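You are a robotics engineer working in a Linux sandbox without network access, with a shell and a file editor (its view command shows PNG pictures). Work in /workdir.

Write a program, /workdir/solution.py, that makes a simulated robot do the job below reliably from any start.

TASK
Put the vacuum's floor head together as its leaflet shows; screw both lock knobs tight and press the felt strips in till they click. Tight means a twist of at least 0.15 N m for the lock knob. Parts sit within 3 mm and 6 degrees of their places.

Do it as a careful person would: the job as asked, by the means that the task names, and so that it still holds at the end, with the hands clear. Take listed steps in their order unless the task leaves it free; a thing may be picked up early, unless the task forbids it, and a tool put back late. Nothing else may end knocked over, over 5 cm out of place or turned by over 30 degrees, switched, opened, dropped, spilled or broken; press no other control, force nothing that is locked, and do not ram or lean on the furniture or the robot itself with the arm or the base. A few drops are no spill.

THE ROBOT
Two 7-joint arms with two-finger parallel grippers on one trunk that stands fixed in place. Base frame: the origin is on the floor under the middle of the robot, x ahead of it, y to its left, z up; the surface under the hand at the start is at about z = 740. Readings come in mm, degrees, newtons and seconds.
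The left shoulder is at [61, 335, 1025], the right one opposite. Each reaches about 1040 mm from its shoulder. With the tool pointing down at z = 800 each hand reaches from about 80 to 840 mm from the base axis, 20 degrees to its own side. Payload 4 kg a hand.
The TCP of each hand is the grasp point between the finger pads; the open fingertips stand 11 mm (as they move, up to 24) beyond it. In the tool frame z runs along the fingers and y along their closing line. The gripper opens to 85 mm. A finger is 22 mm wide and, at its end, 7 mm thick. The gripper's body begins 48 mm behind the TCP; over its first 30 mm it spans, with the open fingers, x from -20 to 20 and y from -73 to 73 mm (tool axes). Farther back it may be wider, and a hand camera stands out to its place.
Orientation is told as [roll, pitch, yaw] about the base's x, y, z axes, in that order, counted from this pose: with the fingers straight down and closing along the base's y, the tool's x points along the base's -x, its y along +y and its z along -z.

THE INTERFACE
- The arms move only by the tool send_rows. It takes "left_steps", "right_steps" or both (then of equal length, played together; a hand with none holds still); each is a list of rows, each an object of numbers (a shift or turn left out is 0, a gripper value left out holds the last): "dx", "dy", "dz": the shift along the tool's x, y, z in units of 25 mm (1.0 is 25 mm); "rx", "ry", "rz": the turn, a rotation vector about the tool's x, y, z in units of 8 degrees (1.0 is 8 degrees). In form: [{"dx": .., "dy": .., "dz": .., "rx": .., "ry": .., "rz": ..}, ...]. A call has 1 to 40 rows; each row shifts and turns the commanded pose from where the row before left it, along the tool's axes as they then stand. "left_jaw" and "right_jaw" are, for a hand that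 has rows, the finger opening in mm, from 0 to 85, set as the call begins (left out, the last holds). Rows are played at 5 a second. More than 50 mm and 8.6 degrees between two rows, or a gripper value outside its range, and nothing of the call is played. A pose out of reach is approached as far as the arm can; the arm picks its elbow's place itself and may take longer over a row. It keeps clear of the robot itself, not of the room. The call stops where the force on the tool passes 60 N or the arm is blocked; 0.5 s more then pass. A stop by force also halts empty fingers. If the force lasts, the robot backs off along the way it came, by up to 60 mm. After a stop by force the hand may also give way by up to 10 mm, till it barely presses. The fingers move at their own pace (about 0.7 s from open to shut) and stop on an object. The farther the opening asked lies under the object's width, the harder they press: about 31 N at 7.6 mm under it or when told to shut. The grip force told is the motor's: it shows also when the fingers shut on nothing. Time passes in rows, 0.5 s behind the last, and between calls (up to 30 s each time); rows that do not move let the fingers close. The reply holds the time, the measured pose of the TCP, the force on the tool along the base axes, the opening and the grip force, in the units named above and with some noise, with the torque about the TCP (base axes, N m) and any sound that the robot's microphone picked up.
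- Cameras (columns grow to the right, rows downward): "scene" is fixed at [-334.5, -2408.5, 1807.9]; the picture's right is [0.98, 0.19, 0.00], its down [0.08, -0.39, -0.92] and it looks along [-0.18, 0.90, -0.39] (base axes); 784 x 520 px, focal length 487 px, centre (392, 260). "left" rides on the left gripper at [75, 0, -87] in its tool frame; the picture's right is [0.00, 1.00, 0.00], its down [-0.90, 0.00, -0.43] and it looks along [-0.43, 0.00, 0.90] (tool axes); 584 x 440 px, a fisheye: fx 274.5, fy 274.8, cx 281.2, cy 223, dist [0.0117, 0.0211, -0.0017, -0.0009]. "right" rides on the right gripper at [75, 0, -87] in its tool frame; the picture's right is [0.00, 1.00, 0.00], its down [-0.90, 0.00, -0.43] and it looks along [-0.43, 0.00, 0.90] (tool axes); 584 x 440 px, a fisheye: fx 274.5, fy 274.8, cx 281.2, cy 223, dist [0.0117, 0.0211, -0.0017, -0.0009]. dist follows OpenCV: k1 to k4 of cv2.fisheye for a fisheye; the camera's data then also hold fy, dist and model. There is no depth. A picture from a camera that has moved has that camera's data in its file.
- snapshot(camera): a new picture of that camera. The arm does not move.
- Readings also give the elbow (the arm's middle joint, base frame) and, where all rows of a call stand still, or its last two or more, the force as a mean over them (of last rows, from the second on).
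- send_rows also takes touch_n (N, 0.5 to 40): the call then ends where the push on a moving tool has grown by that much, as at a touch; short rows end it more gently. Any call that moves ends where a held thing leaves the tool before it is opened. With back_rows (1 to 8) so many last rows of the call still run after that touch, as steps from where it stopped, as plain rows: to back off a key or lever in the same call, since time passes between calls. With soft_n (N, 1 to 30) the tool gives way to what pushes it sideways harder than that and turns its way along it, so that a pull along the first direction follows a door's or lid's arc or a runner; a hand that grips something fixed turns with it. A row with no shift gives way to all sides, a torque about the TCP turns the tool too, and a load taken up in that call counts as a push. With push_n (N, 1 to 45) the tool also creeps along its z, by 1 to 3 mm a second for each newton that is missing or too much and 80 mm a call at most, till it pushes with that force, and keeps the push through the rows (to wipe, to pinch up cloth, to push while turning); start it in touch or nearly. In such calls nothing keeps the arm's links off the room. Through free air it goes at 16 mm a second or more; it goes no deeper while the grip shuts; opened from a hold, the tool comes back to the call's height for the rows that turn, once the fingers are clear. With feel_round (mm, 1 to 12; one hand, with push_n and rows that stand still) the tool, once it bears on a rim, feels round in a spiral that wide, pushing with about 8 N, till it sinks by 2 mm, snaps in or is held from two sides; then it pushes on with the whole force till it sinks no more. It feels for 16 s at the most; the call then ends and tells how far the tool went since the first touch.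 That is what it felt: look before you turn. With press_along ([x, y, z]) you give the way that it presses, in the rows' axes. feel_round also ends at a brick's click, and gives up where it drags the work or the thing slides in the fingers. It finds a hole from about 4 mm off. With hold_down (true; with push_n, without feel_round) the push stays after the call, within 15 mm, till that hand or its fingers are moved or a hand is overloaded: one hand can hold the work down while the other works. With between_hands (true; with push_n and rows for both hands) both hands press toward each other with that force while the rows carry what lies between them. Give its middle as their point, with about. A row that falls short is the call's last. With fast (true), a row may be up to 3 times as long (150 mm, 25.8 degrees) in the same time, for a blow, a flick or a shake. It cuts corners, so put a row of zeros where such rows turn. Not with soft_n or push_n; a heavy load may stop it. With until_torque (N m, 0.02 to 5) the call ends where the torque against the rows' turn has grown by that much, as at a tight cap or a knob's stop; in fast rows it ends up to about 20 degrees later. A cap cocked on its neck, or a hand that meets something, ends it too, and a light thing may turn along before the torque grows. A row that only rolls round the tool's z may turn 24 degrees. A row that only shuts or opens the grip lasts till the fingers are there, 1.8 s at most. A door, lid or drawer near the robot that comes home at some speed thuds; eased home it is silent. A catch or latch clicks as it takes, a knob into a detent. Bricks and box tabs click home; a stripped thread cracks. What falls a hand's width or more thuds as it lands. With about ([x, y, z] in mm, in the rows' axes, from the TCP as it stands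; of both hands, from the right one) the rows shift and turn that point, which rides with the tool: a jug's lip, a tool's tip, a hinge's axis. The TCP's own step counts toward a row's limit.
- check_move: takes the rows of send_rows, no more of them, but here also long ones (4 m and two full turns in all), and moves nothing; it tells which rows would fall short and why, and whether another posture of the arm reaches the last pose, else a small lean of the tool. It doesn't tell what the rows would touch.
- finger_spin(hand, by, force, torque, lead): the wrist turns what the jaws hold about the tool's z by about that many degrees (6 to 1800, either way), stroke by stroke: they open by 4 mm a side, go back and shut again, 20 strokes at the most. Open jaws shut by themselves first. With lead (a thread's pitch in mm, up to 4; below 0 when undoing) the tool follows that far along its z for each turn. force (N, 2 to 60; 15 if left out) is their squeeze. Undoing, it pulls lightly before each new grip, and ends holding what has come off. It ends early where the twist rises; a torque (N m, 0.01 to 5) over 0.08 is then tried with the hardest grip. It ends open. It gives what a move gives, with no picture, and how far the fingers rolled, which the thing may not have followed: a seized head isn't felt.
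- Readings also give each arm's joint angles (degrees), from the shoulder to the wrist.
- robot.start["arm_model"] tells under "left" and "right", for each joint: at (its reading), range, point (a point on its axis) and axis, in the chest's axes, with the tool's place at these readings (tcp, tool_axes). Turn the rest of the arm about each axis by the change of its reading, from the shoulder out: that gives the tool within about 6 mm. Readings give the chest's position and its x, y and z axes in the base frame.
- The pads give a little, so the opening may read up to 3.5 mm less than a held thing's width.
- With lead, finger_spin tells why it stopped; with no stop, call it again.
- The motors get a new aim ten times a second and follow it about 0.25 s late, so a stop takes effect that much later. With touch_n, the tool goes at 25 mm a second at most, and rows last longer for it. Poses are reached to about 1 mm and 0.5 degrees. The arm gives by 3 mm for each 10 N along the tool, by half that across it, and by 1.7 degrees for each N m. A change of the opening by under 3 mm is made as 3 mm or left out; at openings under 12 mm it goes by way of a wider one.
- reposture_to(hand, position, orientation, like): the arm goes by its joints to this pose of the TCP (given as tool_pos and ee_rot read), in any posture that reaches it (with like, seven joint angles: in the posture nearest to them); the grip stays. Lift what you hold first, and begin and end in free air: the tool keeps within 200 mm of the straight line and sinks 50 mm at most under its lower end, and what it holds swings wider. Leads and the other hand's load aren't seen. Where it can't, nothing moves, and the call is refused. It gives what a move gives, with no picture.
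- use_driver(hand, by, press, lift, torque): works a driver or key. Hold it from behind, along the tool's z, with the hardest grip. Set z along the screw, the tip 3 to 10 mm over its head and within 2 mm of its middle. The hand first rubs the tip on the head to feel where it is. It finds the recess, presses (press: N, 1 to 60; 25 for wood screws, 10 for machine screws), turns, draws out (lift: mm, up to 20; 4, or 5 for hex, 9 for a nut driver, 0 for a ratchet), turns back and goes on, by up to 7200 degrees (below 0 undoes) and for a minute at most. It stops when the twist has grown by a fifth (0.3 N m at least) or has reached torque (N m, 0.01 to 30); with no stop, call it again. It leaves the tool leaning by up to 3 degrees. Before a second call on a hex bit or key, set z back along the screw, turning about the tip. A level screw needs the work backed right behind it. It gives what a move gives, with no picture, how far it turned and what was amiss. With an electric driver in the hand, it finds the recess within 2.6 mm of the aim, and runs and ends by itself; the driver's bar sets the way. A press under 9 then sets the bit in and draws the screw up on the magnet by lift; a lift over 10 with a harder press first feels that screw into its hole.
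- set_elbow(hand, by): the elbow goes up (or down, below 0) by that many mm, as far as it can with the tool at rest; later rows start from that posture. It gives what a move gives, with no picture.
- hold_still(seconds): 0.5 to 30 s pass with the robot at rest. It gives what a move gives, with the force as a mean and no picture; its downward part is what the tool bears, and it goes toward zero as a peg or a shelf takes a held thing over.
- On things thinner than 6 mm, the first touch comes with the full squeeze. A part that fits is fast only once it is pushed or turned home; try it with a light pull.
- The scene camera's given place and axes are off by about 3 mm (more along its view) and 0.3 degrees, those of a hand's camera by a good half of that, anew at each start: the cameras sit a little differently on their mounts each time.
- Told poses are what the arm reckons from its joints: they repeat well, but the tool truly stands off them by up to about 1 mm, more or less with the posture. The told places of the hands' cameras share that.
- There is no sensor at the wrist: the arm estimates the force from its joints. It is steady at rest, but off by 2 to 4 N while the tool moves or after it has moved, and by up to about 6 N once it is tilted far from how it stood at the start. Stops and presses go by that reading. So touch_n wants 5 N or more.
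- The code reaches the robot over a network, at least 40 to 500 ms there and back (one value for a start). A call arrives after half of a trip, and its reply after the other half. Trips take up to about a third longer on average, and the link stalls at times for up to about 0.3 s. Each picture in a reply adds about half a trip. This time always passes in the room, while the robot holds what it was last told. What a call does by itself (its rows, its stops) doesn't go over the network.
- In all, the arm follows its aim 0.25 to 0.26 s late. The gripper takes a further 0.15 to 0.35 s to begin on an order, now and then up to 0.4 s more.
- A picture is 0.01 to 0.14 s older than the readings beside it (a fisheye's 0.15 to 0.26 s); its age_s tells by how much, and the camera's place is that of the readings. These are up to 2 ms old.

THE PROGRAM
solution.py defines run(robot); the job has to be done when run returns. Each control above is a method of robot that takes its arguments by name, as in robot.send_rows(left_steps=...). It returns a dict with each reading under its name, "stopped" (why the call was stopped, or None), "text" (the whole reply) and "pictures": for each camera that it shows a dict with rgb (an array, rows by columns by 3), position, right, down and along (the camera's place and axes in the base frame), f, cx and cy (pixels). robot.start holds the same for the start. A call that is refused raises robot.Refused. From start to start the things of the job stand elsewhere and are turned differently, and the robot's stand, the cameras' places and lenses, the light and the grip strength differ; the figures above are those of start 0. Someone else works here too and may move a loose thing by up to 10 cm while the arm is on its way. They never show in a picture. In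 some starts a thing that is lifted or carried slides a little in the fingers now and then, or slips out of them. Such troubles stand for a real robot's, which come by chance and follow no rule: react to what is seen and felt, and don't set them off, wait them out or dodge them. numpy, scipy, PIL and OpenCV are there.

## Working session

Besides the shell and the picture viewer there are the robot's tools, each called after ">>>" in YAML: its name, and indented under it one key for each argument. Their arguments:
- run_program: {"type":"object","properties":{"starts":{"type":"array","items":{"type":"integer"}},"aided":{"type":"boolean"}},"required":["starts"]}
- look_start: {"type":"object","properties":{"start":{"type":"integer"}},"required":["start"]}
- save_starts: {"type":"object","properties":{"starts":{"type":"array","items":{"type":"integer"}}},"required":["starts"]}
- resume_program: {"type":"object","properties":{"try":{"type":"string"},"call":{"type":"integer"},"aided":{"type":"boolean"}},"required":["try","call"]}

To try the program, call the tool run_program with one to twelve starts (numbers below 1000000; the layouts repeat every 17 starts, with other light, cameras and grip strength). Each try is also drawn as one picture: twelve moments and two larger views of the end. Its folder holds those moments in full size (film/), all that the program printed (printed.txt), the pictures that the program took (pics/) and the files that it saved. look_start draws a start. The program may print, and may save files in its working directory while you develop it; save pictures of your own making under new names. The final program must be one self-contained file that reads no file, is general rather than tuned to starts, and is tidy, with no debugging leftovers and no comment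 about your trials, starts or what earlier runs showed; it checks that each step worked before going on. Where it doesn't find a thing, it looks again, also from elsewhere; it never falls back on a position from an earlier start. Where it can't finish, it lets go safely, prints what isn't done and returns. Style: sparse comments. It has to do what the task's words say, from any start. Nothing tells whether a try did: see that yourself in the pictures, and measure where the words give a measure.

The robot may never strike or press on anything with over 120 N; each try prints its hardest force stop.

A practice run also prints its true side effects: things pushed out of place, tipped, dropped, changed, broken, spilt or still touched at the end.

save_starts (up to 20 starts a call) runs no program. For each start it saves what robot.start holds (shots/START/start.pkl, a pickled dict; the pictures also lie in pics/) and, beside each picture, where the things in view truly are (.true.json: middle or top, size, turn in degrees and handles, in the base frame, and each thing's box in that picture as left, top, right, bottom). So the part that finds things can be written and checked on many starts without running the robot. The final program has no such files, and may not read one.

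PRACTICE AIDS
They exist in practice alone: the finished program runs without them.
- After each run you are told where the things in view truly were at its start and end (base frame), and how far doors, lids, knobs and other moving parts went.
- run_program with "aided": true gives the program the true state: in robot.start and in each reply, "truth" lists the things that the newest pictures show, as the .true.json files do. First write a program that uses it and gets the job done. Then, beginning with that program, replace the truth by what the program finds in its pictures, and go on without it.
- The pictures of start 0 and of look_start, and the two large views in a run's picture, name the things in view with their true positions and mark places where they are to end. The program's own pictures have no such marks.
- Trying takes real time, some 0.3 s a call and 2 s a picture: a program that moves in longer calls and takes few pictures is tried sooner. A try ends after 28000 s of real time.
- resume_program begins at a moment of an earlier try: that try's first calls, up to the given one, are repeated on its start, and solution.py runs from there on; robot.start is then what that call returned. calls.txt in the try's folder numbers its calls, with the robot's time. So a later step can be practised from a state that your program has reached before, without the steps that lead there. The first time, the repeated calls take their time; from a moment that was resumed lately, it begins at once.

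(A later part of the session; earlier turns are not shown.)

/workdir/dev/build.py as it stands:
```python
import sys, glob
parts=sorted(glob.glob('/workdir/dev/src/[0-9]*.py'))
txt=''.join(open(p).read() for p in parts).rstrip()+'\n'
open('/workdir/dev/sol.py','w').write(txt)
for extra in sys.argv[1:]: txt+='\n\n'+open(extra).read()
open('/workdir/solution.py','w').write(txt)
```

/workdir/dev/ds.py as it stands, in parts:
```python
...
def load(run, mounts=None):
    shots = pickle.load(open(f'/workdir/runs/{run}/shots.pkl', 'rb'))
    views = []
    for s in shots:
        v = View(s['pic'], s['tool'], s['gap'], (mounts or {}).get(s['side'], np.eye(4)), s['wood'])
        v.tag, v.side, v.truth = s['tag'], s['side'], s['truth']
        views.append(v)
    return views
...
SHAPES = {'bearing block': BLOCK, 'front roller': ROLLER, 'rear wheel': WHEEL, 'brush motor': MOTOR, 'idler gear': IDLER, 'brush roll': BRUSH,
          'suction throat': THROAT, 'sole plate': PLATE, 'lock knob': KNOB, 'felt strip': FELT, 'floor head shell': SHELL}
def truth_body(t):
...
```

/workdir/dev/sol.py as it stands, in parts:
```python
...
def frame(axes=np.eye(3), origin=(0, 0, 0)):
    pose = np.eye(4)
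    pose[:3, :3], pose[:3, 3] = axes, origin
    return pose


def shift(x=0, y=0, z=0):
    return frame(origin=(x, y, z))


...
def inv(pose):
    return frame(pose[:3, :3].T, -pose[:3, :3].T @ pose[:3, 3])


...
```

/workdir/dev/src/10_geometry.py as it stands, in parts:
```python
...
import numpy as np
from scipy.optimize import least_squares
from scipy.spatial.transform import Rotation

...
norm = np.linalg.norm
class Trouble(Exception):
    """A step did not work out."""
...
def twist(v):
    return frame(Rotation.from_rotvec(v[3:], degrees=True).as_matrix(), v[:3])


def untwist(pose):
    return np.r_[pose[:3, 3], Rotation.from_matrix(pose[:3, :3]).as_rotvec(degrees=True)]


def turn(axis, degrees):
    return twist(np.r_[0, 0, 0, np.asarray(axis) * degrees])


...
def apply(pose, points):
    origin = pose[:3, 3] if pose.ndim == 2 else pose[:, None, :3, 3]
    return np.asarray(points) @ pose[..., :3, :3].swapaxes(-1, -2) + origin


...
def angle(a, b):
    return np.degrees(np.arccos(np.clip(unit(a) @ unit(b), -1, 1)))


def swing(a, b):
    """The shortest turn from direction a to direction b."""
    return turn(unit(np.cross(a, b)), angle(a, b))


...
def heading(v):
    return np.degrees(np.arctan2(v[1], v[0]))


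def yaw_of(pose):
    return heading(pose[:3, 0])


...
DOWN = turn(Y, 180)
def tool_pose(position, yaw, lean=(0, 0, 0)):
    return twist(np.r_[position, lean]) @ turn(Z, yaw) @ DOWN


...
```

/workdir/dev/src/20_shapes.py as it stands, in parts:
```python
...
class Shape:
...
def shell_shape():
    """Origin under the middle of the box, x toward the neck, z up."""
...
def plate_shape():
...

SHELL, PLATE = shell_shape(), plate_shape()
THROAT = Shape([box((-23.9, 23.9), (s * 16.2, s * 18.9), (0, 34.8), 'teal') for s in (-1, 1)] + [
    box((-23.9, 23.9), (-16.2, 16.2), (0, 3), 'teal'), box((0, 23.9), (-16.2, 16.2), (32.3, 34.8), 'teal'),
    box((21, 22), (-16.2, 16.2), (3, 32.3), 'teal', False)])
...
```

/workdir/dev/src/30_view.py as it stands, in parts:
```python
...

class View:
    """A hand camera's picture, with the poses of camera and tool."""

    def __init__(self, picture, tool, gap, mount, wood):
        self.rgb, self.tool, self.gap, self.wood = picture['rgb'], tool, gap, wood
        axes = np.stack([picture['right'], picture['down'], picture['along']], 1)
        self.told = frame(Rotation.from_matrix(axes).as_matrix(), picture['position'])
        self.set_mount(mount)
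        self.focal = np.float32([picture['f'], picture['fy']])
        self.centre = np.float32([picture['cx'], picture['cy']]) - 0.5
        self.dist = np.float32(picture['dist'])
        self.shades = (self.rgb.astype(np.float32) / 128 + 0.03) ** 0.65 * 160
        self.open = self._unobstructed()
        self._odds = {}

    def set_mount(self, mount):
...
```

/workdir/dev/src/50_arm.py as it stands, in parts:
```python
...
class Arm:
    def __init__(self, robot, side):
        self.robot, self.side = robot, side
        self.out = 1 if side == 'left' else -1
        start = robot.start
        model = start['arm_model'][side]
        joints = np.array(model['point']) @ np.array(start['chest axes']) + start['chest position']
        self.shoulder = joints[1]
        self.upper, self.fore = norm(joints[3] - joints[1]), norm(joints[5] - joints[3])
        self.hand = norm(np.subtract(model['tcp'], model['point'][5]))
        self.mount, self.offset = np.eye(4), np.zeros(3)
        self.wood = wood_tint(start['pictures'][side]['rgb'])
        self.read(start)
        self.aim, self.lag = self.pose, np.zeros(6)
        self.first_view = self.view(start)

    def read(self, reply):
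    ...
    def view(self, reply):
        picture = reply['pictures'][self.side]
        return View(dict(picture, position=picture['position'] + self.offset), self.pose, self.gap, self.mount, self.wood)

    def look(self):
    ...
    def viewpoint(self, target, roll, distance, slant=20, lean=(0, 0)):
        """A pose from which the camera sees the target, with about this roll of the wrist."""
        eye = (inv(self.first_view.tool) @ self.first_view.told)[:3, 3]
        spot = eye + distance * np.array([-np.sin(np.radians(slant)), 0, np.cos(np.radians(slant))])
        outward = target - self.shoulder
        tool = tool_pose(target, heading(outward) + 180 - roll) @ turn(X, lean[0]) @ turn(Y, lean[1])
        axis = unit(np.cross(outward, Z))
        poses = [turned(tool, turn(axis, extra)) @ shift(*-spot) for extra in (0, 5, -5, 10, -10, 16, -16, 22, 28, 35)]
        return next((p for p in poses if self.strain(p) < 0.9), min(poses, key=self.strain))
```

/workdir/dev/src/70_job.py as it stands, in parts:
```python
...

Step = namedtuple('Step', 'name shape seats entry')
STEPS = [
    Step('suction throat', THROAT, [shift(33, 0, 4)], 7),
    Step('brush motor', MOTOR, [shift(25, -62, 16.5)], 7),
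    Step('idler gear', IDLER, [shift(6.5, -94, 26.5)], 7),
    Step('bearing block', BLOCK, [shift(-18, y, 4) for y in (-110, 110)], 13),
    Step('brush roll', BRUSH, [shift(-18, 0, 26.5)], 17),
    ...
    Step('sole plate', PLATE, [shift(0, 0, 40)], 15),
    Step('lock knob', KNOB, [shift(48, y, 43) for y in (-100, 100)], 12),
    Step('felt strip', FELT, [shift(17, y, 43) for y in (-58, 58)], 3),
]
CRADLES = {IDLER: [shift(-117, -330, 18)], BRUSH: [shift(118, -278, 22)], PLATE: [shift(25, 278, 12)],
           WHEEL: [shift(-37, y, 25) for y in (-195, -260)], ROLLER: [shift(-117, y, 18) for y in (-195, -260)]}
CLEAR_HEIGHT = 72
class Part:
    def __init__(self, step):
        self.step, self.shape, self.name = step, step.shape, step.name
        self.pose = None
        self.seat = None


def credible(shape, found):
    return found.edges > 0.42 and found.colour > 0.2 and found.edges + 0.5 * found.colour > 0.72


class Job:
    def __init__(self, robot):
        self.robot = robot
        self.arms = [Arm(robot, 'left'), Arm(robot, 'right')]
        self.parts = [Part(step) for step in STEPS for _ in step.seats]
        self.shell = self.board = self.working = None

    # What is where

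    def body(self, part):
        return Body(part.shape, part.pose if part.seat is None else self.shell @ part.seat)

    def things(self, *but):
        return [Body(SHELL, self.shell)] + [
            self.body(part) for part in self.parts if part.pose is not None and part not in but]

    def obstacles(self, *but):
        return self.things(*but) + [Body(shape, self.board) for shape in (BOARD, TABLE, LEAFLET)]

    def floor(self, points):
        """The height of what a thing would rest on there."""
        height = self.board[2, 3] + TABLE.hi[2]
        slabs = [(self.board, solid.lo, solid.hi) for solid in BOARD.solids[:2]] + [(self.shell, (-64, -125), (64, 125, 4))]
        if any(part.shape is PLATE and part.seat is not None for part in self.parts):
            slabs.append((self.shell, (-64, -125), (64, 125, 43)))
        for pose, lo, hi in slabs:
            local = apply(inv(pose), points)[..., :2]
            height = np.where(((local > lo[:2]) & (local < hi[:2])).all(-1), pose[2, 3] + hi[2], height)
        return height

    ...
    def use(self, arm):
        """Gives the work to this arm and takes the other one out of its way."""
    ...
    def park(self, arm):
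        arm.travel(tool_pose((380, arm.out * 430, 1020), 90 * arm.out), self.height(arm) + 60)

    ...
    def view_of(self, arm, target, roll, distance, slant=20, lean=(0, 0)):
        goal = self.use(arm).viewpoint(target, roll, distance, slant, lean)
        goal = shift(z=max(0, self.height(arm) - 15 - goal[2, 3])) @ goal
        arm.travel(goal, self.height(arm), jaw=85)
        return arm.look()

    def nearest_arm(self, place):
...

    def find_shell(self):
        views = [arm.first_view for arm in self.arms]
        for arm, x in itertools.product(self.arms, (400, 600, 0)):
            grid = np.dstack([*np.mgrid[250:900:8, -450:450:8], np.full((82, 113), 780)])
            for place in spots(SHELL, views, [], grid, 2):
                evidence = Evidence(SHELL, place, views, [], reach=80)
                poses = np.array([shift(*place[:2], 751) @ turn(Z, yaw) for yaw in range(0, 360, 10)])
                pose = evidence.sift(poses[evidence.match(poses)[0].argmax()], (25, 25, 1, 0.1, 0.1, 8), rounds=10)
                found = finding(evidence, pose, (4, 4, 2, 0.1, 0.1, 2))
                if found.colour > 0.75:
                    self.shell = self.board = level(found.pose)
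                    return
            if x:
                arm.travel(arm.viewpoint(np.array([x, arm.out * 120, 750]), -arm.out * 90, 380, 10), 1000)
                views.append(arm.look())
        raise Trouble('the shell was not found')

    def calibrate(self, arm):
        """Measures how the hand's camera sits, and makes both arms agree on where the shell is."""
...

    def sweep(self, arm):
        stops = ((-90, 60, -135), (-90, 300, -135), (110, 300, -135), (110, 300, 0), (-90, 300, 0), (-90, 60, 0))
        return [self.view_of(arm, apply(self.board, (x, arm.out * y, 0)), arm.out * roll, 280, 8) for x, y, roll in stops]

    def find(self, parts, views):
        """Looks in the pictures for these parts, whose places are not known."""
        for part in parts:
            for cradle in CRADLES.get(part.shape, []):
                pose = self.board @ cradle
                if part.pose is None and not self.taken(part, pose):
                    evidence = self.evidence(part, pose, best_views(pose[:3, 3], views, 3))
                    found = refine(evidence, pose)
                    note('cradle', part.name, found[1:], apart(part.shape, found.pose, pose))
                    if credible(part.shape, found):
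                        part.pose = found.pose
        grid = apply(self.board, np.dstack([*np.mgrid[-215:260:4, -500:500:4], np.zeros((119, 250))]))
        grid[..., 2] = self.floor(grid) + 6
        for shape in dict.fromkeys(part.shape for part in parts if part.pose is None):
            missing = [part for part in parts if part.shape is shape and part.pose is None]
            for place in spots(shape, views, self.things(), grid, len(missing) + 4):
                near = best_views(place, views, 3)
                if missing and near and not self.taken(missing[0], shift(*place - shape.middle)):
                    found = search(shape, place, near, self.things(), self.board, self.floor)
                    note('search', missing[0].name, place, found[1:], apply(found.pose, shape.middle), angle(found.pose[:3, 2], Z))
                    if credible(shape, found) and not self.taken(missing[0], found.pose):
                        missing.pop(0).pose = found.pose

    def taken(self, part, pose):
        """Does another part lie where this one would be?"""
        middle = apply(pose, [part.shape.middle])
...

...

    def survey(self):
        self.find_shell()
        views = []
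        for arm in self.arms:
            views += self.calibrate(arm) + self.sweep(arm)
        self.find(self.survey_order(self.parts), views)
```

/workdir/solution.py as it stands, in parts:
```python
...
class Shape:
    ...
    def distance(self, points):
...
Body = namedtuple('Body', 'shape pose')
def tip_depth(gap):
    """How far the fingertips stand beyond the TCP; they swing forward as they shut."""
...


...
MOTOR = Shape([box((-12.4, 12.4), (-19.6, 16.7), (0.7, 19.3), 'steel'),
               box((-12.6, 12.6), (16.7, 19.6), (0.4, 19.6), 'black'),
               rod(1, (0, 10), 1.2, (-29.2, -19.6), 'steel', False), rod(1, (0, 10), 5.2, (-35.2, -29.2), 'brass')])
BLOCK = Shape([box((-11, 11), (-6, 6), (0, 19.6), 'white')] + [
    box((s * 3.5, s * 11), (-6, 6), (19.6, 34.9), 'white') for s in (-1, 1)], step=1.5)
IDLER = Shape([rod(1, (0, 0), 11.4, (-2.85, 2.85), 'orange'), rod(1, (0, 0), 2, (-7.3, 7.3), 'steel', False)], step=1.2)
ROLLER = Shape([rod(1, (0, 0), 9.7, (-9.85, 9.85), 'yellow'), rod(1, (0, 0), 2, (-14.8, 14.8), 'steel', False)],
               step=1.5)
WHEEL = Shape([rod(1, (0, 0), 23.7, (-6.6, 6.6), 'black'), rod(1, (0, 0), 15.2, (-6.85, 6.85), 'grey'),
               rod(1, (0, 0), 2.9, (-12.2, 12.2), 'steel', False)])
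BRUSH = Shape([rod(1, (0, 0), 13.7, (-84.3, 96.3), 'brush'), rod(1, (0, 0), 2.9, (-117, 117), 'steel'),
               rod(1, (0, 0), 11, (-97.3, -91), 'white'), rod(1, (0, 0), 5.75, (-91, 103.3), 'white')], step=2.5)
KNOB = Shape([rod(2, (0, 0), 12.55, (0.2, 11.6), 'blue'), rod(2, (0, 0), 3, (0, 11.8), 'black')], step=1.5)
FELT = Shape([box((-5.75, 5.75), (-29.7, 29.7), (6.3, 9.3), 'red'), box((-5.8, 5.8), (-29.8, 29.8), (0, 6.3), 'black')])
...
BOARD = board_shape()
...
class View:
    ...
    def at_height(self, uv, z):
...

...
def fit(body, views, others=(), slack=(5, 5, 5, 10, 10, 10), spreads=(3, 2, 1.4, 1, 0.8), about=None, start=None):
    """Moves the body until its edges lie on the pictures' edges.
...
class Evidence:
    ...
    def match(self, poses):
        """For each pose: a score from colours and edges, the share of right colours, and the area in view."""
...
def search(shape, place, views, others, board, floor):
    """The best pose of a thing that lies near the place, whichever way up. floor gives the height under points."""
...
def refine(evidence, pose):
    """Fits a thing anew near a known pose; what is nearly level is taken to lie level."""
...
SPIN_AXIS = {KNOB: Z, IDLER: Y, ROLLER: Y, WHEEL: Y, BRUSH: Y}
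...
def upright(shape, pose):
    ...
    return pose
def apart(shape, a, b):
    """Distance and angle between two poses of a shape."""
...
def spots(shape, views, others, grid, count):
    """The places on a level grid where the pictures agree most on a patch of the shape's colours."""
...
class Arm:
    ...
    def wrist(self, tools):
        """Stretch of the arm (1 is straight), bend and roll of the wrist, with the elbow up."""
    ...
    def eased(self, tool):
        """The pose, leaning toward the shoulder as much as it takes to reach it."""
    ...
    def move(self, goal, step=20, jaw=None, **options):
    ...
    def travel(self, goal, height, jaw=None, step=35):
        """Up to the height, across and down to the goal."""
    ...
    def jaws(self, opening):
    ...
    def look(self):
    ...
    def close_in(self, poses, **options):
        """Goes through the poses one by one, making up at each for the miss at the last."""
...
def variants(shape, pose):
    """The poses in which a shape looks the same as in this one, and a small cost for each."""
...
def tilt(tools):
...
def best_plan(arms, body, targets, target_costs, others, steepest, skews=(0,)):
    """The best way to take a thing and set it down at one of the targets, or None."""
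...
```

```bash
cd /workdir/dev; python3 - <<'E'
p='src/20_shapes.py'; s=open(p).read()
s=s.replace("""SHELL, PLATE = shell_shape(), plate_shape()
""","""SHELL, PLATE = shell_shape(), plate_shape()
CLOSED_SHELL = Shape(SHELL.solids + [s._replace(lo=s.lo + 40 * Z, hi=s.hi + 40 * Z) for s in PLATE.solids], step=4)
""")
open(p,'w').write(s)
p='src/50_arm.py'; s=open(p).read()
s=s.replace("""        self.first_view = self.view(start)
""","""        self.camera = inv(self.pose) @ camera_pose(start['pictures'][side])
        self.first_view = self.view(start)
""")
s=s.replace("""        return View(dict(picture, position=picture['position'] + self.offset), self.pose, self.gap, self.mount, self.wood)
""","""        told = shift(*self.offset) @ camera_pose(picture)
        return View(picture, told, told @ inv(self.camera), self.gap, self.mount, self.wood)
""")
s=s.replace("""        eye = (inv(self.first_view.tool) @ self.first_view.told)[:3, 3]
        spot = eye + distance""","""        spot = self.camera[:3, 3] + distance""")
open(p,'w').write(s)
p='src/30_view.py'; s=open(p).read()
s=s.replace('''class View:
    """A hand camera's picture, with the poses of camera and tool."""

    def __init__(self, picture, tool, gap, mount, wood):
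        self.rgb, self.tool, self.gap, self.wood = picture['rgb'], tool, gap, wood
        axes = np.stack([picture['right'], picture['down'], picture['along']], 1)
        self.told = frame(Rotation.from_matrix(axes).as_matrix(), picture['position'])
''','''def camera_pose(picture):
    axes = np.stack([picture['right'], picture['down'], picture['along']], 1)
    return frame(Rotation.from_matrix(axes).as_matrix(), picture['position'])


class View:
    """A hand camera's picture, with the poses of camera and tool."""

    def __init__(self, picture, told, tool, gap, mount, wood):
        self.rgb, self.told, self.tool, self.gap, self.wood = picture['rgb'], told, tool, gap, wood
''')
open(p,'w').write(s)
p='ds.py'; s=open(p).read()
s=s.replace("View(s['pic'], s['tool']","View(s['pic'], camera_pose(s['pic']), s['tool']")
open(p,'w').write(s)
E
python3 - <<'E'
import pickle
for n in (0,5):
    s=pickle.load(open(f'/workdir/shots/{n}/start.pkl','rb'))
    print(s.keys()); p=s['pictures']['left']; print({k:v for k,v in p.items() if k!='rgb'})
print(s['text'][:1500])
E
cat /workdir/runs/006_start7/calls.txt | head -20; ls /workdir/runs/009_start19 /workdir/runs/009_start19/pics | head -30; du -sh /workdir/runs; df -h /workdir
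```

```text
dict_keys(['stopped', 'text', 't', 'left_tool_pos', 'left_ee_rot', 'left_ft_force', 'left_ft_torque', 'left_finger_gap', 'left_finger_force', 'left_joint angles', 'left_elbow', 'right_tool_pos', 'right_ee_rot', 'right_ft_force', 'right_ft_torque', 'right_finger_gap', 'right_finger_force', 'right_joint angles', 'right_elbow', 'chest position', 'chest axes', 'pictures', 'arm_model'])
{'position': array([ 373.2,  103.6, 1164.7]), 'right': array([-3.e-04,  1.e+00, -1.e-03]), 'down': array([9.027e-01, 7.000e-04, 4.303e-01]), 'along': array([ 4.303e-01, -7.000e-04, -9.027e-01]), 'f': 274.5, 'cx': 281.2, 'cy': 223.0, 'fy': 274.8, 'dist': array([ 0.0117,  0.0211, -0.0017, -0.0009]), 'model': 'fisheye', 'age_s': 0.199}
dict_keys(['stopped', 'text', 't', 'left_tool_pos', 'left_ee_rot', 'left_ft_force', 'left_ft_torque', 'left_finger_gap', 'left_finger_force', 'left_joint angles', 'left_elbow', 'right_tool_pos', 'right_ee_rot', 'right_ft_force', 'right_ft_torque', 'right_finger_gap', 'right_finger_force', 'right_joint angles', 'right_elbow', 'chest position', 'chest axes', 'pictures', 'arm_model'])
{'position': array([ 402.9,  348.7, 1186.2]), 'right': array([ 2.e-04,  1.e+00, -4.e-04]), 'down': array([ 0.9023, -0.    ,  0.4312]), 'along': array([ 4.312e-01, -5.000e-04, -9.023e-01]), 'f': 274.5, 'cx': 281.2, 'cy': 223.0, 'fy': 274.8, 'dist': array([ 0.0117,  0.0211, -0.0017, -0.0009]), 'model': 'fisheye', 'age_s': 0.204}
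t: 0.0
left_tool_pos: [477.6, 349.2, 1098.4]
left_ee_rot: [0.0, -0.1, 0.0]
left_ft_force: [0.0, 0.0, 0.0]
left_ft_torque: [0.0, 0.0, 0.0]
left_finger_gap: 85.3
left_finger_force: 0.1
left_joint angles: [41.8, 21.7, 66.6, 81.7, -19.8, 89.3, -156.5]
left_elbow: [185.8, 230.0, 1414.1]
right_tool_pos: [375.6, -20.9, 1017.7]
right_ee_rot: [-0.1, -0.2, 0.0]
right_ft_force: [0.0, 0.0, 0.0]
right_ft_torque: [0.0, 0.0, 0.0]
right_finger_gap: 85.3
right_finger_force: 0.1
right_joint angles: [41.0, 19.8, -4.7, 87.6, 1.8, 72.6, 134.0]
right_elbow: [171.1, -241.0, 1421.0]
chest position: [0.2, 0.1, 1024.8]
chest axes: [[1.0, 0.0, 0.0], [0.0, 1.0, 0.0], [0.0, 0.0, 1.0]]
1 2.2 s send_rows
2 3.9 s send_rows
3 6.9 s send_rows
4 8.4 s send_rows
5 9.3 s send_rows
6 10.0 s send_rows
7 10.8 s send_rows
8 11.5 s send_rows
9 13.5 s send_rows
10 14.4 s send_rows
11 15.4 s send_rows
12 18.3 s send_rows
13 19.6 s send_rows
14 20.4 s send_rows
15 20.4 s snapshot
16 23.6 s send_rows
17 40.8 s send_rows
18 40.8 s snapshot
19 42.8 s send_rows
20 44.0 s send_rows
/workdir/runs/009_start19:
calls.txt
film
film.png
pics
printed.txt
shots.pkl
solution.py

/workdir/runs/009_start19/pics:
000_left.json
000_left.png
000_right.json
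000_right.png
000_scene.json
000_scene.png
004_left.json
004_left.png
006_left.json
006_left.png
009_left.json
009_left.png
011_left.json
011_left.png
014_left.json
014_left.png
018_left.json
018_left.png
022_left.json
022_left.png
861M	/workdir/runs
Filesystem      Size  Used Avail Use% Mounted on
/dev/vda        252G  2.5G   79G   3% /
```

```bash
cd /workdir/dev; python3 - <<'E'
p='src/70_job.py'; s=open(p).read()
i=s.index("    def survey(self):")
s=s[:i]+'''    def survey(self):
        self.find_shell()
        views = []
        for arm in self.arms:
            views += self.calibrate(arm) + self.sweep(arm)
        self.find(sorted(self.parts, key=lambda part: part.shape in (MOTOR, BLOCK)), views)

    def close_views(self, place, rolls, distance=170):
        arm = self.nearest_arm(place)
        rolls = sorted(rolls, key=lambda roll: abs(roll - arm.wrist(arm.pose)[2]))
        return [self.view_of(arm, place, roll, distance, 22) for roll in rolls]

    def inspect(self, part, place):
        """Looks at a place from close by and sets the part's pose, or None if it is not there."""
        views, found = self.close_views(place, (-60, 60)), None
        if part.pose is not None:
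            found = refine(self.evidence(part, part.pose, views), part.pose)
            note('refined', part, found.pose, found[1:])
        if found is None or not convincing(found) or not lies_level(part.shape, found.pose):
            views += self.close_views(place, (160,))
            found = search(part.shape, place, views, self.things(part), self.board, self.floor)
            note('searched', part, found.pose, found[1:])
        part.pose = found.pose if credible(part.shape, found) and not self.taken(part, found.pose) else None

    def locate(self, part):
        """Finds the part from close by; if it is gone, round its last place and then everywhere."""
        searches = [lambda: self.close_views(part.last_seen, (-120, 0, 120), 270),
                    lambda: self.sweep(self.arms[0]) + self.sweep(self.arms[1]),
                    lambda: self.sweep(self.arms[1], 130) + self.sweep(self.arms[0], 130)]
        if part.pose is not None:
            part.last_seen = apply(part.pose, part.shape.middle)
            self.inspect(part, part.last_seen)
        for pictures in searches[part.last_seen is None:]:
            if part.pose is None:
                places = self.likely_places(part, pictures())
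                while places and part.pose is None:
                    self.inspect(part, places.pop(0))
        if part.pose is None:
            raise Missing(f'the {part.name} was not found')

    def likely_places(self, part, views):
        places = spots(part.shape, views, self.things(), self.grid(), 6)
        return [place for place in places if not self.taken(part, shift(*place - part.shape.middle))][:3]

    def follow_shell(self, view, *others):
        """The shell lies loose on its mat, so it is measured anew in each near picture."""
        shape = CLOSED_SHELL if self.closed() else SHELL
        others = [*others, *(self.body(part) for part in self.parts if part.seat is not None and part.shape is not PLATE)]
        about = frame(origin=view.at_height(view.centre, self.shell[2, 3] + 30))
        pose, support = fit(Body(shape, self.shell), [view], others, (3, 3, 0.7, 0.12, 0.12, 1.5),
                            (5, 4, 3, 2, 1.4, 1, 0.8, 0.8), about)
        note('shell', untwist(inv(self.shell) @ pose), support, pose)
        if support > 0.3:
            self.shell = about @ swing(pose[:3, 2], Z) @ inv(about) @ pose
        return support > 0.3

    # Taking and putting

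    def take(self, part, plan):
        arm, hold = self.use(plan.arm), plan.hold
        tips = apply(plan.pick, (0, 0, tip_depth(plan.opening)))[2]
        standoff = max(25, (self.shell[2, 3] + 58 - tips) / -plan.pick[2, 2])
        arm.travel(arm.eased(plan.pick @ shift(z=-standoff)), self.height(arm), jaw=85)
        view = arm.look()
        evidence = self.evidence(part, part.pose, [view])
        pose, edges = fit(self.body(part), [view], evidence.others, (2, 2, 0.5, 0.5, 0.5, 2))
        colour = evidence.match(pose[None])[1][0]
        note('before grip', part, pose, colour, edges, apart(part.shape, pose, part.pose))
        if evidence.views and (edges < 0.3 or colour < 0 or apart(part.shape, pose, part.pose)[0] > 4):
            raise Trouble(f'the {part.name} is no longer where it was')
        pick = pose @ inv(part.pose) @ plan.pick
        part.pose = pose
        arm.jaws(plan.opening)
        stopped = arm.move(pick @ shift(z=-14), 5, touch_n=10) or arm.close_in(
            [pick @ shift(z=-d) for d in (9, 5, 2, 0)], touch_n=8)
        miss = untwist(inv(arm.pose) @ pick)
        note('at grip', miss, stopped)
        if norm(miss[:3]) > 2.5:
            raise Trouble(f'something is in the way at the {part.name}')
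        arm.jaws(max(0, hold.width - 8))
        miss = untwist(inv(arm.pose) @ pick)
        note('gripped', arm.gap, arm.squeeze, arm.force, miss)
        if not -3.5 < arm.gap - hold.width < 2 or arm.squeeze < 5:
            raise Trouble(f'the {part.name} was not gripped well')
        part.held, part.pose = twist(miss * (1, 0, 1, 0, 1, 0)) @ inv(hold.tool), None
        stopped = arm.move(shift(z=14) @ arm.aim, 4)
        if stopped:
            raise Trouble(f'the {part.name} did not come up: {stopped}')

    def carry(self, arm, part, goal):
        hang = max((tool[2, 3] - apply(tool @ part.held, part.shape.surface)[:, 2].min()) for tool in (arm.aim, goal))
        arm.travel(goal, max(self.height(arm), self.shell[2, 3] + CLEAR_HEIGHT + hang), step=25)

    def measure_held(self, arm, part, view):
        about = frame(view.tool[:3, :3], apply(view.tool @ part.held, part.shape.middle))
        pose, support = fit(Body(part.shape, view.tool @ part.held), [view], (), (2, 1, 0.3, 0.5, 0.7, 0.7), about=about)
        held = inv(view.tool) @ pose
        note('in hand', part, pose, untwist(inv(about) @ pose @ inv(view.tool @ part.held) @ about), support)
        part.held = held

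    def insert(self, part, plan):
        """Lets the held part down into its seat, trying a little to each side where it meets the rim."""
        arm, seat = plan.arm, inv(self.shell) @ plan.target
        entry = part.step.entry

        def goal(rise):
            return shift(z=rise) @ self.shell @ seat @ inv(part.held)

        self.carry(arm, part, goal(max(entry + 6, 44 - apply(seat, part.shape.surface)[:, 2].min())))
        for aside in ((0, 0), (0, 0), (1.3, 0), (-1.3, 0), (2.6, 0), (-2.6, 0), (0, 1.3), (0, -1.3)):
            view = arm.look()
            self.measure_held(arm, part, view)
            if part.shape is not PLATE:
                self.follow_shell(view, Body(part.shape, view.tool @ part.held))
            rises = np.linspace(min(entry + 12, (arm.pose - goal(0))[2, 3]), entry + 2, 3)
            stopped = arm.close_in([goal(rise) @ shift(*aside) for rise in rises], touch_n=8)
            note('at entry', untwist(inv(arm.pose) @ goal(entry + 2) @ shift(*aside)), stopped)
            stopped = stopped or arm.move(goal(-4) @ shift(*aside) @ twist(arm.lag), 1, touch_n=7)
            height = (arm.pose - goal(0))[2, 3]
            note('down', aside, height, arm.force, untwist(inv(arm.pose) @ goal(0)), stopped)
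            if abs(arm.gap - plan.hold.width) > 4:
                raise Trouble(f'the {part.name} slipped out of the hand')
            if height < part.step.rest + 1.8:
                return
            arm.move(shift(z=entry + 6 - height) @ arm.aim, 3)
        raise Trouble(f'the {part.name} does not go into its seat')

    def let_go(self, arm, part, rise=30):
        """Opens a little and draws the hand back."""
        if part.held is not None:
            part.pose, part.held = upright(part.shape, arm.pose @ part.held), None
        arm.jaws(arm.gap + 4)
        arm.move(arm.aim @ shift(z=-6), 2)
        arm.move(arm.aim @ shift(z=6 - rise), 8)

    def confirm(self, arm, part, seat):
        """Checks in a picture that the part lies in its seat."""
        arm.travel(arm.eased(shift(z=max(0, self.shell[2, 3] + 85 - arm.aim[2, 3])) @ arm.aim), 0, jaw=85)
        view = arm.look()
        part.seat = seat
        self.follow_shell(view)
        pose, support = fit(self.body(part), [view], self.things(part), (3, 3, 0.4, 1, 1, 3))
        off = apart(part.shape, pose, self.shell @ seat)
        note('seated', part, pose, untwist(inv(self.shell @ seat) @ pose), support)
        if support < 0.25 or off[0] > 2 or off[1] > 4:
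            part.seat = None
            raise Trouble(f'the {part.name} does not sit in its place')

    def resting_places(self, part, seat):
        """Upright poses on free parts of the board, and what each costs on the way on to the seat."""
        if part.shape in CRADLES:
            cradle = min((self.board @ cradle for cradle in CRADLES[part.shape] if not self.taken(part, self.board @ cradle)),
                         key=lambda pose: norm((pose - part.pose)[:3, 3]))
            return variants(part.shape, cradle)
        places = apply(self.board, [(x, y, -2) for x in range(-125, 150, 20) for y in range(-370, 380, 20)])
        room = np.min([shape.distance(apply(inv(pose), places + z * Z))
                       for shape, pose in self.things(part) + [Body(BOARD, self.board)] for z in [70]] + [
            shape.distance(apply(inv(pose), places + 15 * Z)) * 9 for shape, pose in self.things(part)], axis=0)
        clutter = np.vstack([apply(pose, shape.surface) for shape, pose in self.obstacles(part)])
        clutter = clutter[clutter[:, 2] > self.board[2, 3] - 1]
        room = cKDTree(clutter[:, :2]).query(places[:, :2])[0] - part.shape.radius
        reach = np.min([np.maximum(*(arm.wrist(np.array([tool_pose(p + 30 * Z, 0) for p in group]))[0]
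                                     for group in (places, [(self.shell @ seat)[:3, 3]]))) for arm in self.arms], axis=0)
        costs = 15 / room.clip(1, 40) + 20 * (reach - 0.92).clip(0) + norm(places - part.pose[:3, 3], axis=1) / 600
        chosen = []
        for k in np.argsort(costs):
            if len(chosen) < 5 and room[k] > 8 and all(norm(places[k] - places[j]) > 70 for j in chosen):
                chosen.append(k)
        poses = [shift(*places[k]) @ turn(Z, yaw) for k in chosen for yaw in range(0, 360, 20)]
        return np.array(poses), np.repeat(costs[chosen], 18)

    def stand_up(self, part, seat):
        """Sets a part that lies awkwardly down upright, where it can be taken straight from above."""
        plan, _ = best_plan(self.arms, self.body(part), *self.resting_places(part, seat), self.obstacles(part), 52,
                            (0, 10, -10, 20, -20))
        if plan is None:
            raise Trouble(f'no grip reaches the {part.name}')
        note('stand up', part, plan.arm.side, plan.hold.width, plan.opening, tilt(plan.pick), tilt(plan.target @ plan.hold.tool), plan.target)
        self.take(part, plan)
        goal = plan.target @ inv(part.held)
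        self.carry(plan.arm, part, shift(z=16) @ goal)
        stopped = plan.arm.move(shift(z=-5) @ goal, 1, touch_n=6)
        note('set down', (plan.arm.pose - goal)[2, 3], stopped)
        self.let_go(plan.arm, part)

    def put_in(self, part, seat):
        """One go at a part; it ends with the part in its seat, or upright on the board for the next go."""
        self.locate(part)
        plan = None
        if lies_level(part.shape, part.pose) and part.pose[2, 2] > 0.9:
            plan, _ = best_plan(self.arms, self.body(part), *variants(part.shape, self.shell @ seat), self.obstacles(part),
                                4 if part.shape in (KNOB, FELT) else 25)
        if plan is None:
            return self.stand_up(part, seat)
        arm = plan.arm
        note('plan', part, arm.side, plan.hold.width, plan.opening, tilt(plan.pick), tilt(plan.target @ plan.hold.tool), untwist(plan.hold.tool @ DOWN))
        if part.shape is PLATE:
            variant = inv(self.shell) @ plan.target
            arm.travel(shift(z=65) @ plan.target @ plan.hold.tool, self.height(arm), jaw=85)
            self.follow_shell(arm.look())
            plan = plan._replace(target=self.shell @ variant)
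        self.take(part, plan)
        self.insert(part, plan)
        if part.shape is KNOB:
            self.screw(arm, part)
        self.let_go(arm, part)
        self.confirm(arm, part, seat)
        if part.shape is FELT:
            self.press(arm, part)

    def screw(self, arm, part):
        for _ in range(3):
            reply = arm.read(self.robot.finger_spin(hand=arm.side, by=720, lead=1.5, torque=0.25))
            arm.aim = arm.pose
            note('spin', reply['text'])
            arm.look()
            note('spun', part, arm.pose @ part.held)

    def press(self, arm, part):
        pass

    def recover(self, part):
        """After trouble: lets go and takes the hand up."""
        arm = self.working
        self.let_go(arm, part)

    def install(self, step, seat):
        for _ in range(6):
            loose = [part for part in self.parts if part.step is step and part.seat is None]
            part = min(loose, key=lambda part: np.inf if part.pose is None else part.pose[1, 3])
            try:
                checkpoint(self, step, seat)
                self.put_in(part, seat)
            except Missing:
                raise
            except Trouble as trouble:
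                print(f'Trying again: {trouble}')
                note('TROUBLE', trouble)
                self.recover(part)
            if part.seat is not None:
                return
        raise Trouble(f'the {step.name} could not be put in')


def run(robot):
    job = Job(robot)
    try:
        job.survey()
        for step in STEPS:
            for seat in step.seats:
                job.install(step, seat)
    except Trouble as trouble:
        print(f'Stopped: {trouble}')
    for arm in job.arms:
        job.park(arm)
'''
s=s.replace('''Step = namedtuple('Step', 'name shape seats entry')''','''Step = namedtuple('Step', 'name shape seats entry rest', defaults=[0])''')
s=s.replace("(-100, 100)], 12),","(-100, 100)], 12, 9),").replace("(-58, 58)], 3),","(-58, 58)], 4, 0),")
s=s.replace('''        self.pose = None
        self.seat = None
''','''        self.pose = self.held = self.seat = self.last_seen = None
''')
s=s.replace('''class Job:
''','''def convincing(found):
    return found.edges > 0.55 and found.colour > 0.4


def lies_level(shape, pose):
    return angle(upright(shape, pose)[:3, 2], Z) < 4


class Missing(Trouble):
    """A thing is nowhere to be seen."""


class Job:
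''')
s=s.replace('''    def floor(self, points):''','''    def closed(self):
        return any(part.shape is PLATE and part.seat is not None for part in self.parts)

    def grid(self):
        """Points just over the board and the table round it."""
        grid = apply(self.board, np.dstack([*np.mgrid[-215:260:4, -500:500:4], np.zeros((119, 250))]))
        grid[..., 2] = self.floor(grid) + 6
        return grid

    def floor(self, points):''')
s=s.replace("        if any(part.shape is PLATE and part.seat is not None for part in self.parts):\n            slabs","        if self.closed():\n            slabs")
s=s.replace('''        grid = apply(self.board, np.dstack([*np.mgrid[-215:260:4, -500:500:4], np.zeros((119, 250))]))
        grid[..., 2] = self.floor(grid) + 6
        for shape in dict''','''        grid = self.grid()
        for shape in dict''')
s=s.replace("def sweep(self, arm):","def sweep(self, arm, extra_roll=0):").replace("arm.out * roll, 280, 8)","arm.out * (roll + extra_roll), 280, 8)")
s=s.replace('''        room = np.min([shape.distance(apply(inv(pose), places + z * Z))
                       for shape, pose in self.things(part) + [Body(BOARD, self.board)] for z in [70]] + [
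            shape.distance(apply(inv(pose), places + 15 * Z)) * 9 for shape, pose in self.things(part)], axis=0)
''','')
s=s.replace("if found.colour > 0.75:","if found.colour > 0.6:")
s=s.replace("note('search', missing[0].name, place, found[1:], apply(found.pose, shape.middle), angle(found.pose[:3, 2], Z))","note('search', missing[0], found.pose, place, found[1:])")
s=s.replace("note('cradle', part.name, found[1:], apart(part.shape, found.pose, pose))","note('cradle', part, found.pose, found[1:])")
open(p,'w').write(s)
p='src/10_geometry.py'; s=open(p).read()
s=s.replace("from scipy.optimize import least_squares\n","from scipy.spatial import cKDTree\n")
open(p,'w').write(s)
E
cat > e_log.py <<'E'
import pickle as _pk, time as _time, os as _os, traceback as _tb
_LOG = open('log.txt', 'w')
class _S: truth = []; t = 0; calls = 0; shots = []; t0 = _time.time(); job = None; last = None
def _truth_of(name, pose, shape):
    ts = [t for t in _S.truth if t['name'] == name]
    if not ts: return '(no truth)'
    c = apply(pose, {SHELL: (41, 0, 27), PLATE: (27, 0, 6), ROLLER: (0, 0, 0), WHEEL: (0, 0, 0), IDLER: (0, 0, 0), BRUSH: (0, 0, 0)}.get(shape, shape.middle))
    t = min(ts, key=lambda t: norm(c - t['centre']))
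    yaw = heading(pose[:3, 1]) - 90 if SPIN_AXIS.get(shape) is Y else yaw_of(pose)
    return 'err%s dyaw %.1f tilt %.0f/%s true%s' % (c - t['centre'], (yaw - t['yaw'] - 90 + 90) % 180 - 90, angle(pose[:3, 2], Z), t['tilt'], [int(v) for v in t['centre']])
def note(*a):
    np.set_printoptions(precision=2, suppress=True, linewidth=200)
    part = [x for x in a if isinstance(x, Part)]
    def f(x):
        if isinstance(x, (float, np.floating)): return '%.2f' % x
        if isinstance(x, tuple): return '(' + ' '.join(f(y) for y in x) + ')'
        if isinstance(x, Part): return x.name
        if isinstance(x, np.ndarray) and x.shape == (4, 4):
            name, shape = (part[0].name, part[0].shape) if part else ('floor head shell', SHELL)
            return '@%s y%.1f ' % (np.round(x[:3, 3], 1), yaw_of(x)) + (_truth_of(name, x, shape) if a[0] not in ('stand up',) else '')
        if isinstance(x, str) and x.startswith('stopped in'): return x[:60]
        return str(x)
    print('#%d t%.0f' % (_S.calls, _S.t), *map(f, a), file=_LOG, flush=True)
def checkpoint(job, step, seat):
    state = dict(shell=job.shell, board=job.board, working=job.working and job.working.side, step=STEPS.index(step), seat=[k for k, s in enumerate(step.seats) if s is seat][0],
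                 parts=[{k: v for k, v in vars(p).items() if k not in ('step', 'shape')} for p in job.parts],
                 arms=[{k: v for k, v in vars(a).items() if k not in ('robot', 'first_view', 'reply')} for a in job.arms])
    _pk.dump(state, open('state_%03d.pkl' % _S.calls, 'wb'))
    note('==== GO', step.name, 'real %.0f' % (_time.time() - _S.t0))
class _Spy:
    def __init__(self, robot): self._r = robot; self.start = robot.start; self.Refused = robot.Refused
    def __getattr__(self, name):
        fn = getattr(self._r, name)
        def call(**k):
            r = fn(**k); _S.calls += 1; _S.t = r.get('t', _S.t); _S.last = r
            if name == 'snapshot': _S.truth = r.get('truth') or []
            extra = [l for l in r['text'].split('\n') if l and not l.startswith(('left', 'right', 'chest', 't:', 'stopped in'))] if name != 'snapshot' else []
            if extra: note('   reply', name, extra)
            if name != 'snapshot' and r.get('stopped') and 'as much as was asked' not in r['stopped']: note('   stop', ' ' + r['stopped'])
            return r
        return call
_look = Arm.look
def _logged_look(self):
    v = _look(self); pic = dict(_S.last['pictures'][self.side]); pic.pop('rgb')
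    _S.shots.append(dict(call=_S.calls, pic=pic, told=v.told, tool=v.tool, gap=v.gap, mount=self.mount, wood=self.wood, side=self.side, truth=_S.truth,
        shell=_S.job.shell, board=_S.job.board, parts=[(p.name, p.pose, p.held, p.seat) for p in _S.job.parts]))
    return v
Arm.look = _logged_look
_init = Job.__init__
def _logged_init(self, robot): _init(self, robot); _S.job = self
Job.__init__ = _logged_init
_run = run
def run(robot):
    try: _main(_Spy(robot))
    except Exception: note(_tb.format_exc()); print(_tb.format_exc()[-600:])
    finally: _pk.dump(_S.shots, open('shots.pkl', 'wb')); note('END real %.0f' % (_time.time() - _S.t0))
_main = _run
E
python3 build.py e_log.py; python3 -c "import ast;ast.parse(open('/workdir/solution.py').read())"
```

```text
(no output)
```

>>> run_program:
  starts: [7]
  aided: true

```text
start 7: the program ran to its end; ended at 1347 s after 580 calls; force stops 0; side effects: none; picture: runs/010_start7/film.png
truly, at the start (base frame, mm): bearing block middle [432.0, 351.0, 766.0], turned 164.0 degrees; front roller middle [432.0, -135.0, 769.0], turned -90.0 degrees; rear wheel middle [512.0, -135.0, 776.0], turned -90.0 degrees; bearing block middle [412.0, -94.0, 766.0], turned 81.0 degrees; front roller middle [432.0, -200.0, 769.0], turned -90.0 degrees; rear wheel middle [512.0, -200.0, 776.0], turned -90.0 degrees; brush motor middle [521.0, -330.0, 759.0], turned -80.0 degrees; idler gear middle [432.0, -270.0, 769.0], turned -90.0 degrees; brush roll middle [667.0, -218.0, 773.0], turned -90.0 degrees; suction throat middle [578.0, -319.0, 766.0], turned -2.0 degrees; sole plate middle [601.0, 338.0, 769.0], turned -90.0 degrees; lock knob middle [488.0, 358.0, 755.0], turned -5.0 degrees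; felt strip middle [424.0, 182.0, 754.0], turned -42.0 degrees; lock knob middle [579.0, -226.0, 755.0], turned 89.0 degrees; felt strip middle [443.0, 445.0, 754.0], turned 54.0 degrees; floor head shell middle [590.0, 60.0, 778.0], turned -90.0 degrees
truly, at the end (base frame, mm): front roller middle [499.0, 132.0, 788.0], turned -90.0 degrees; rear wheel middle [639.0, 99.0, 786.0], turned -90.0 degrees; front roller middle [498.0, -8.0, 788.0], turned -90.0 degrees; rear wheel middle [638.0, 24.0, 786.0], turned -90.0 degrees; brush roll middle [531.0, 63.0, 778.0], turned -90.0 degrees; sole plate middle [576.0, 61.0, 797.0], turned -90.0 degrees; lock knob middle [597.0, 162.0, 801.0], turned -45.0 degrees; felt strip middle [566.0, 3.0, 801.0], turned -91.0 degrees; lock knob middle [596.0, -38.0, 801.0], turned -169.0 degrees; felt strip middle [567.0, 120.0, 801.0], turned 89.0 degrees
Trying again: the front roller was not gripped well
```

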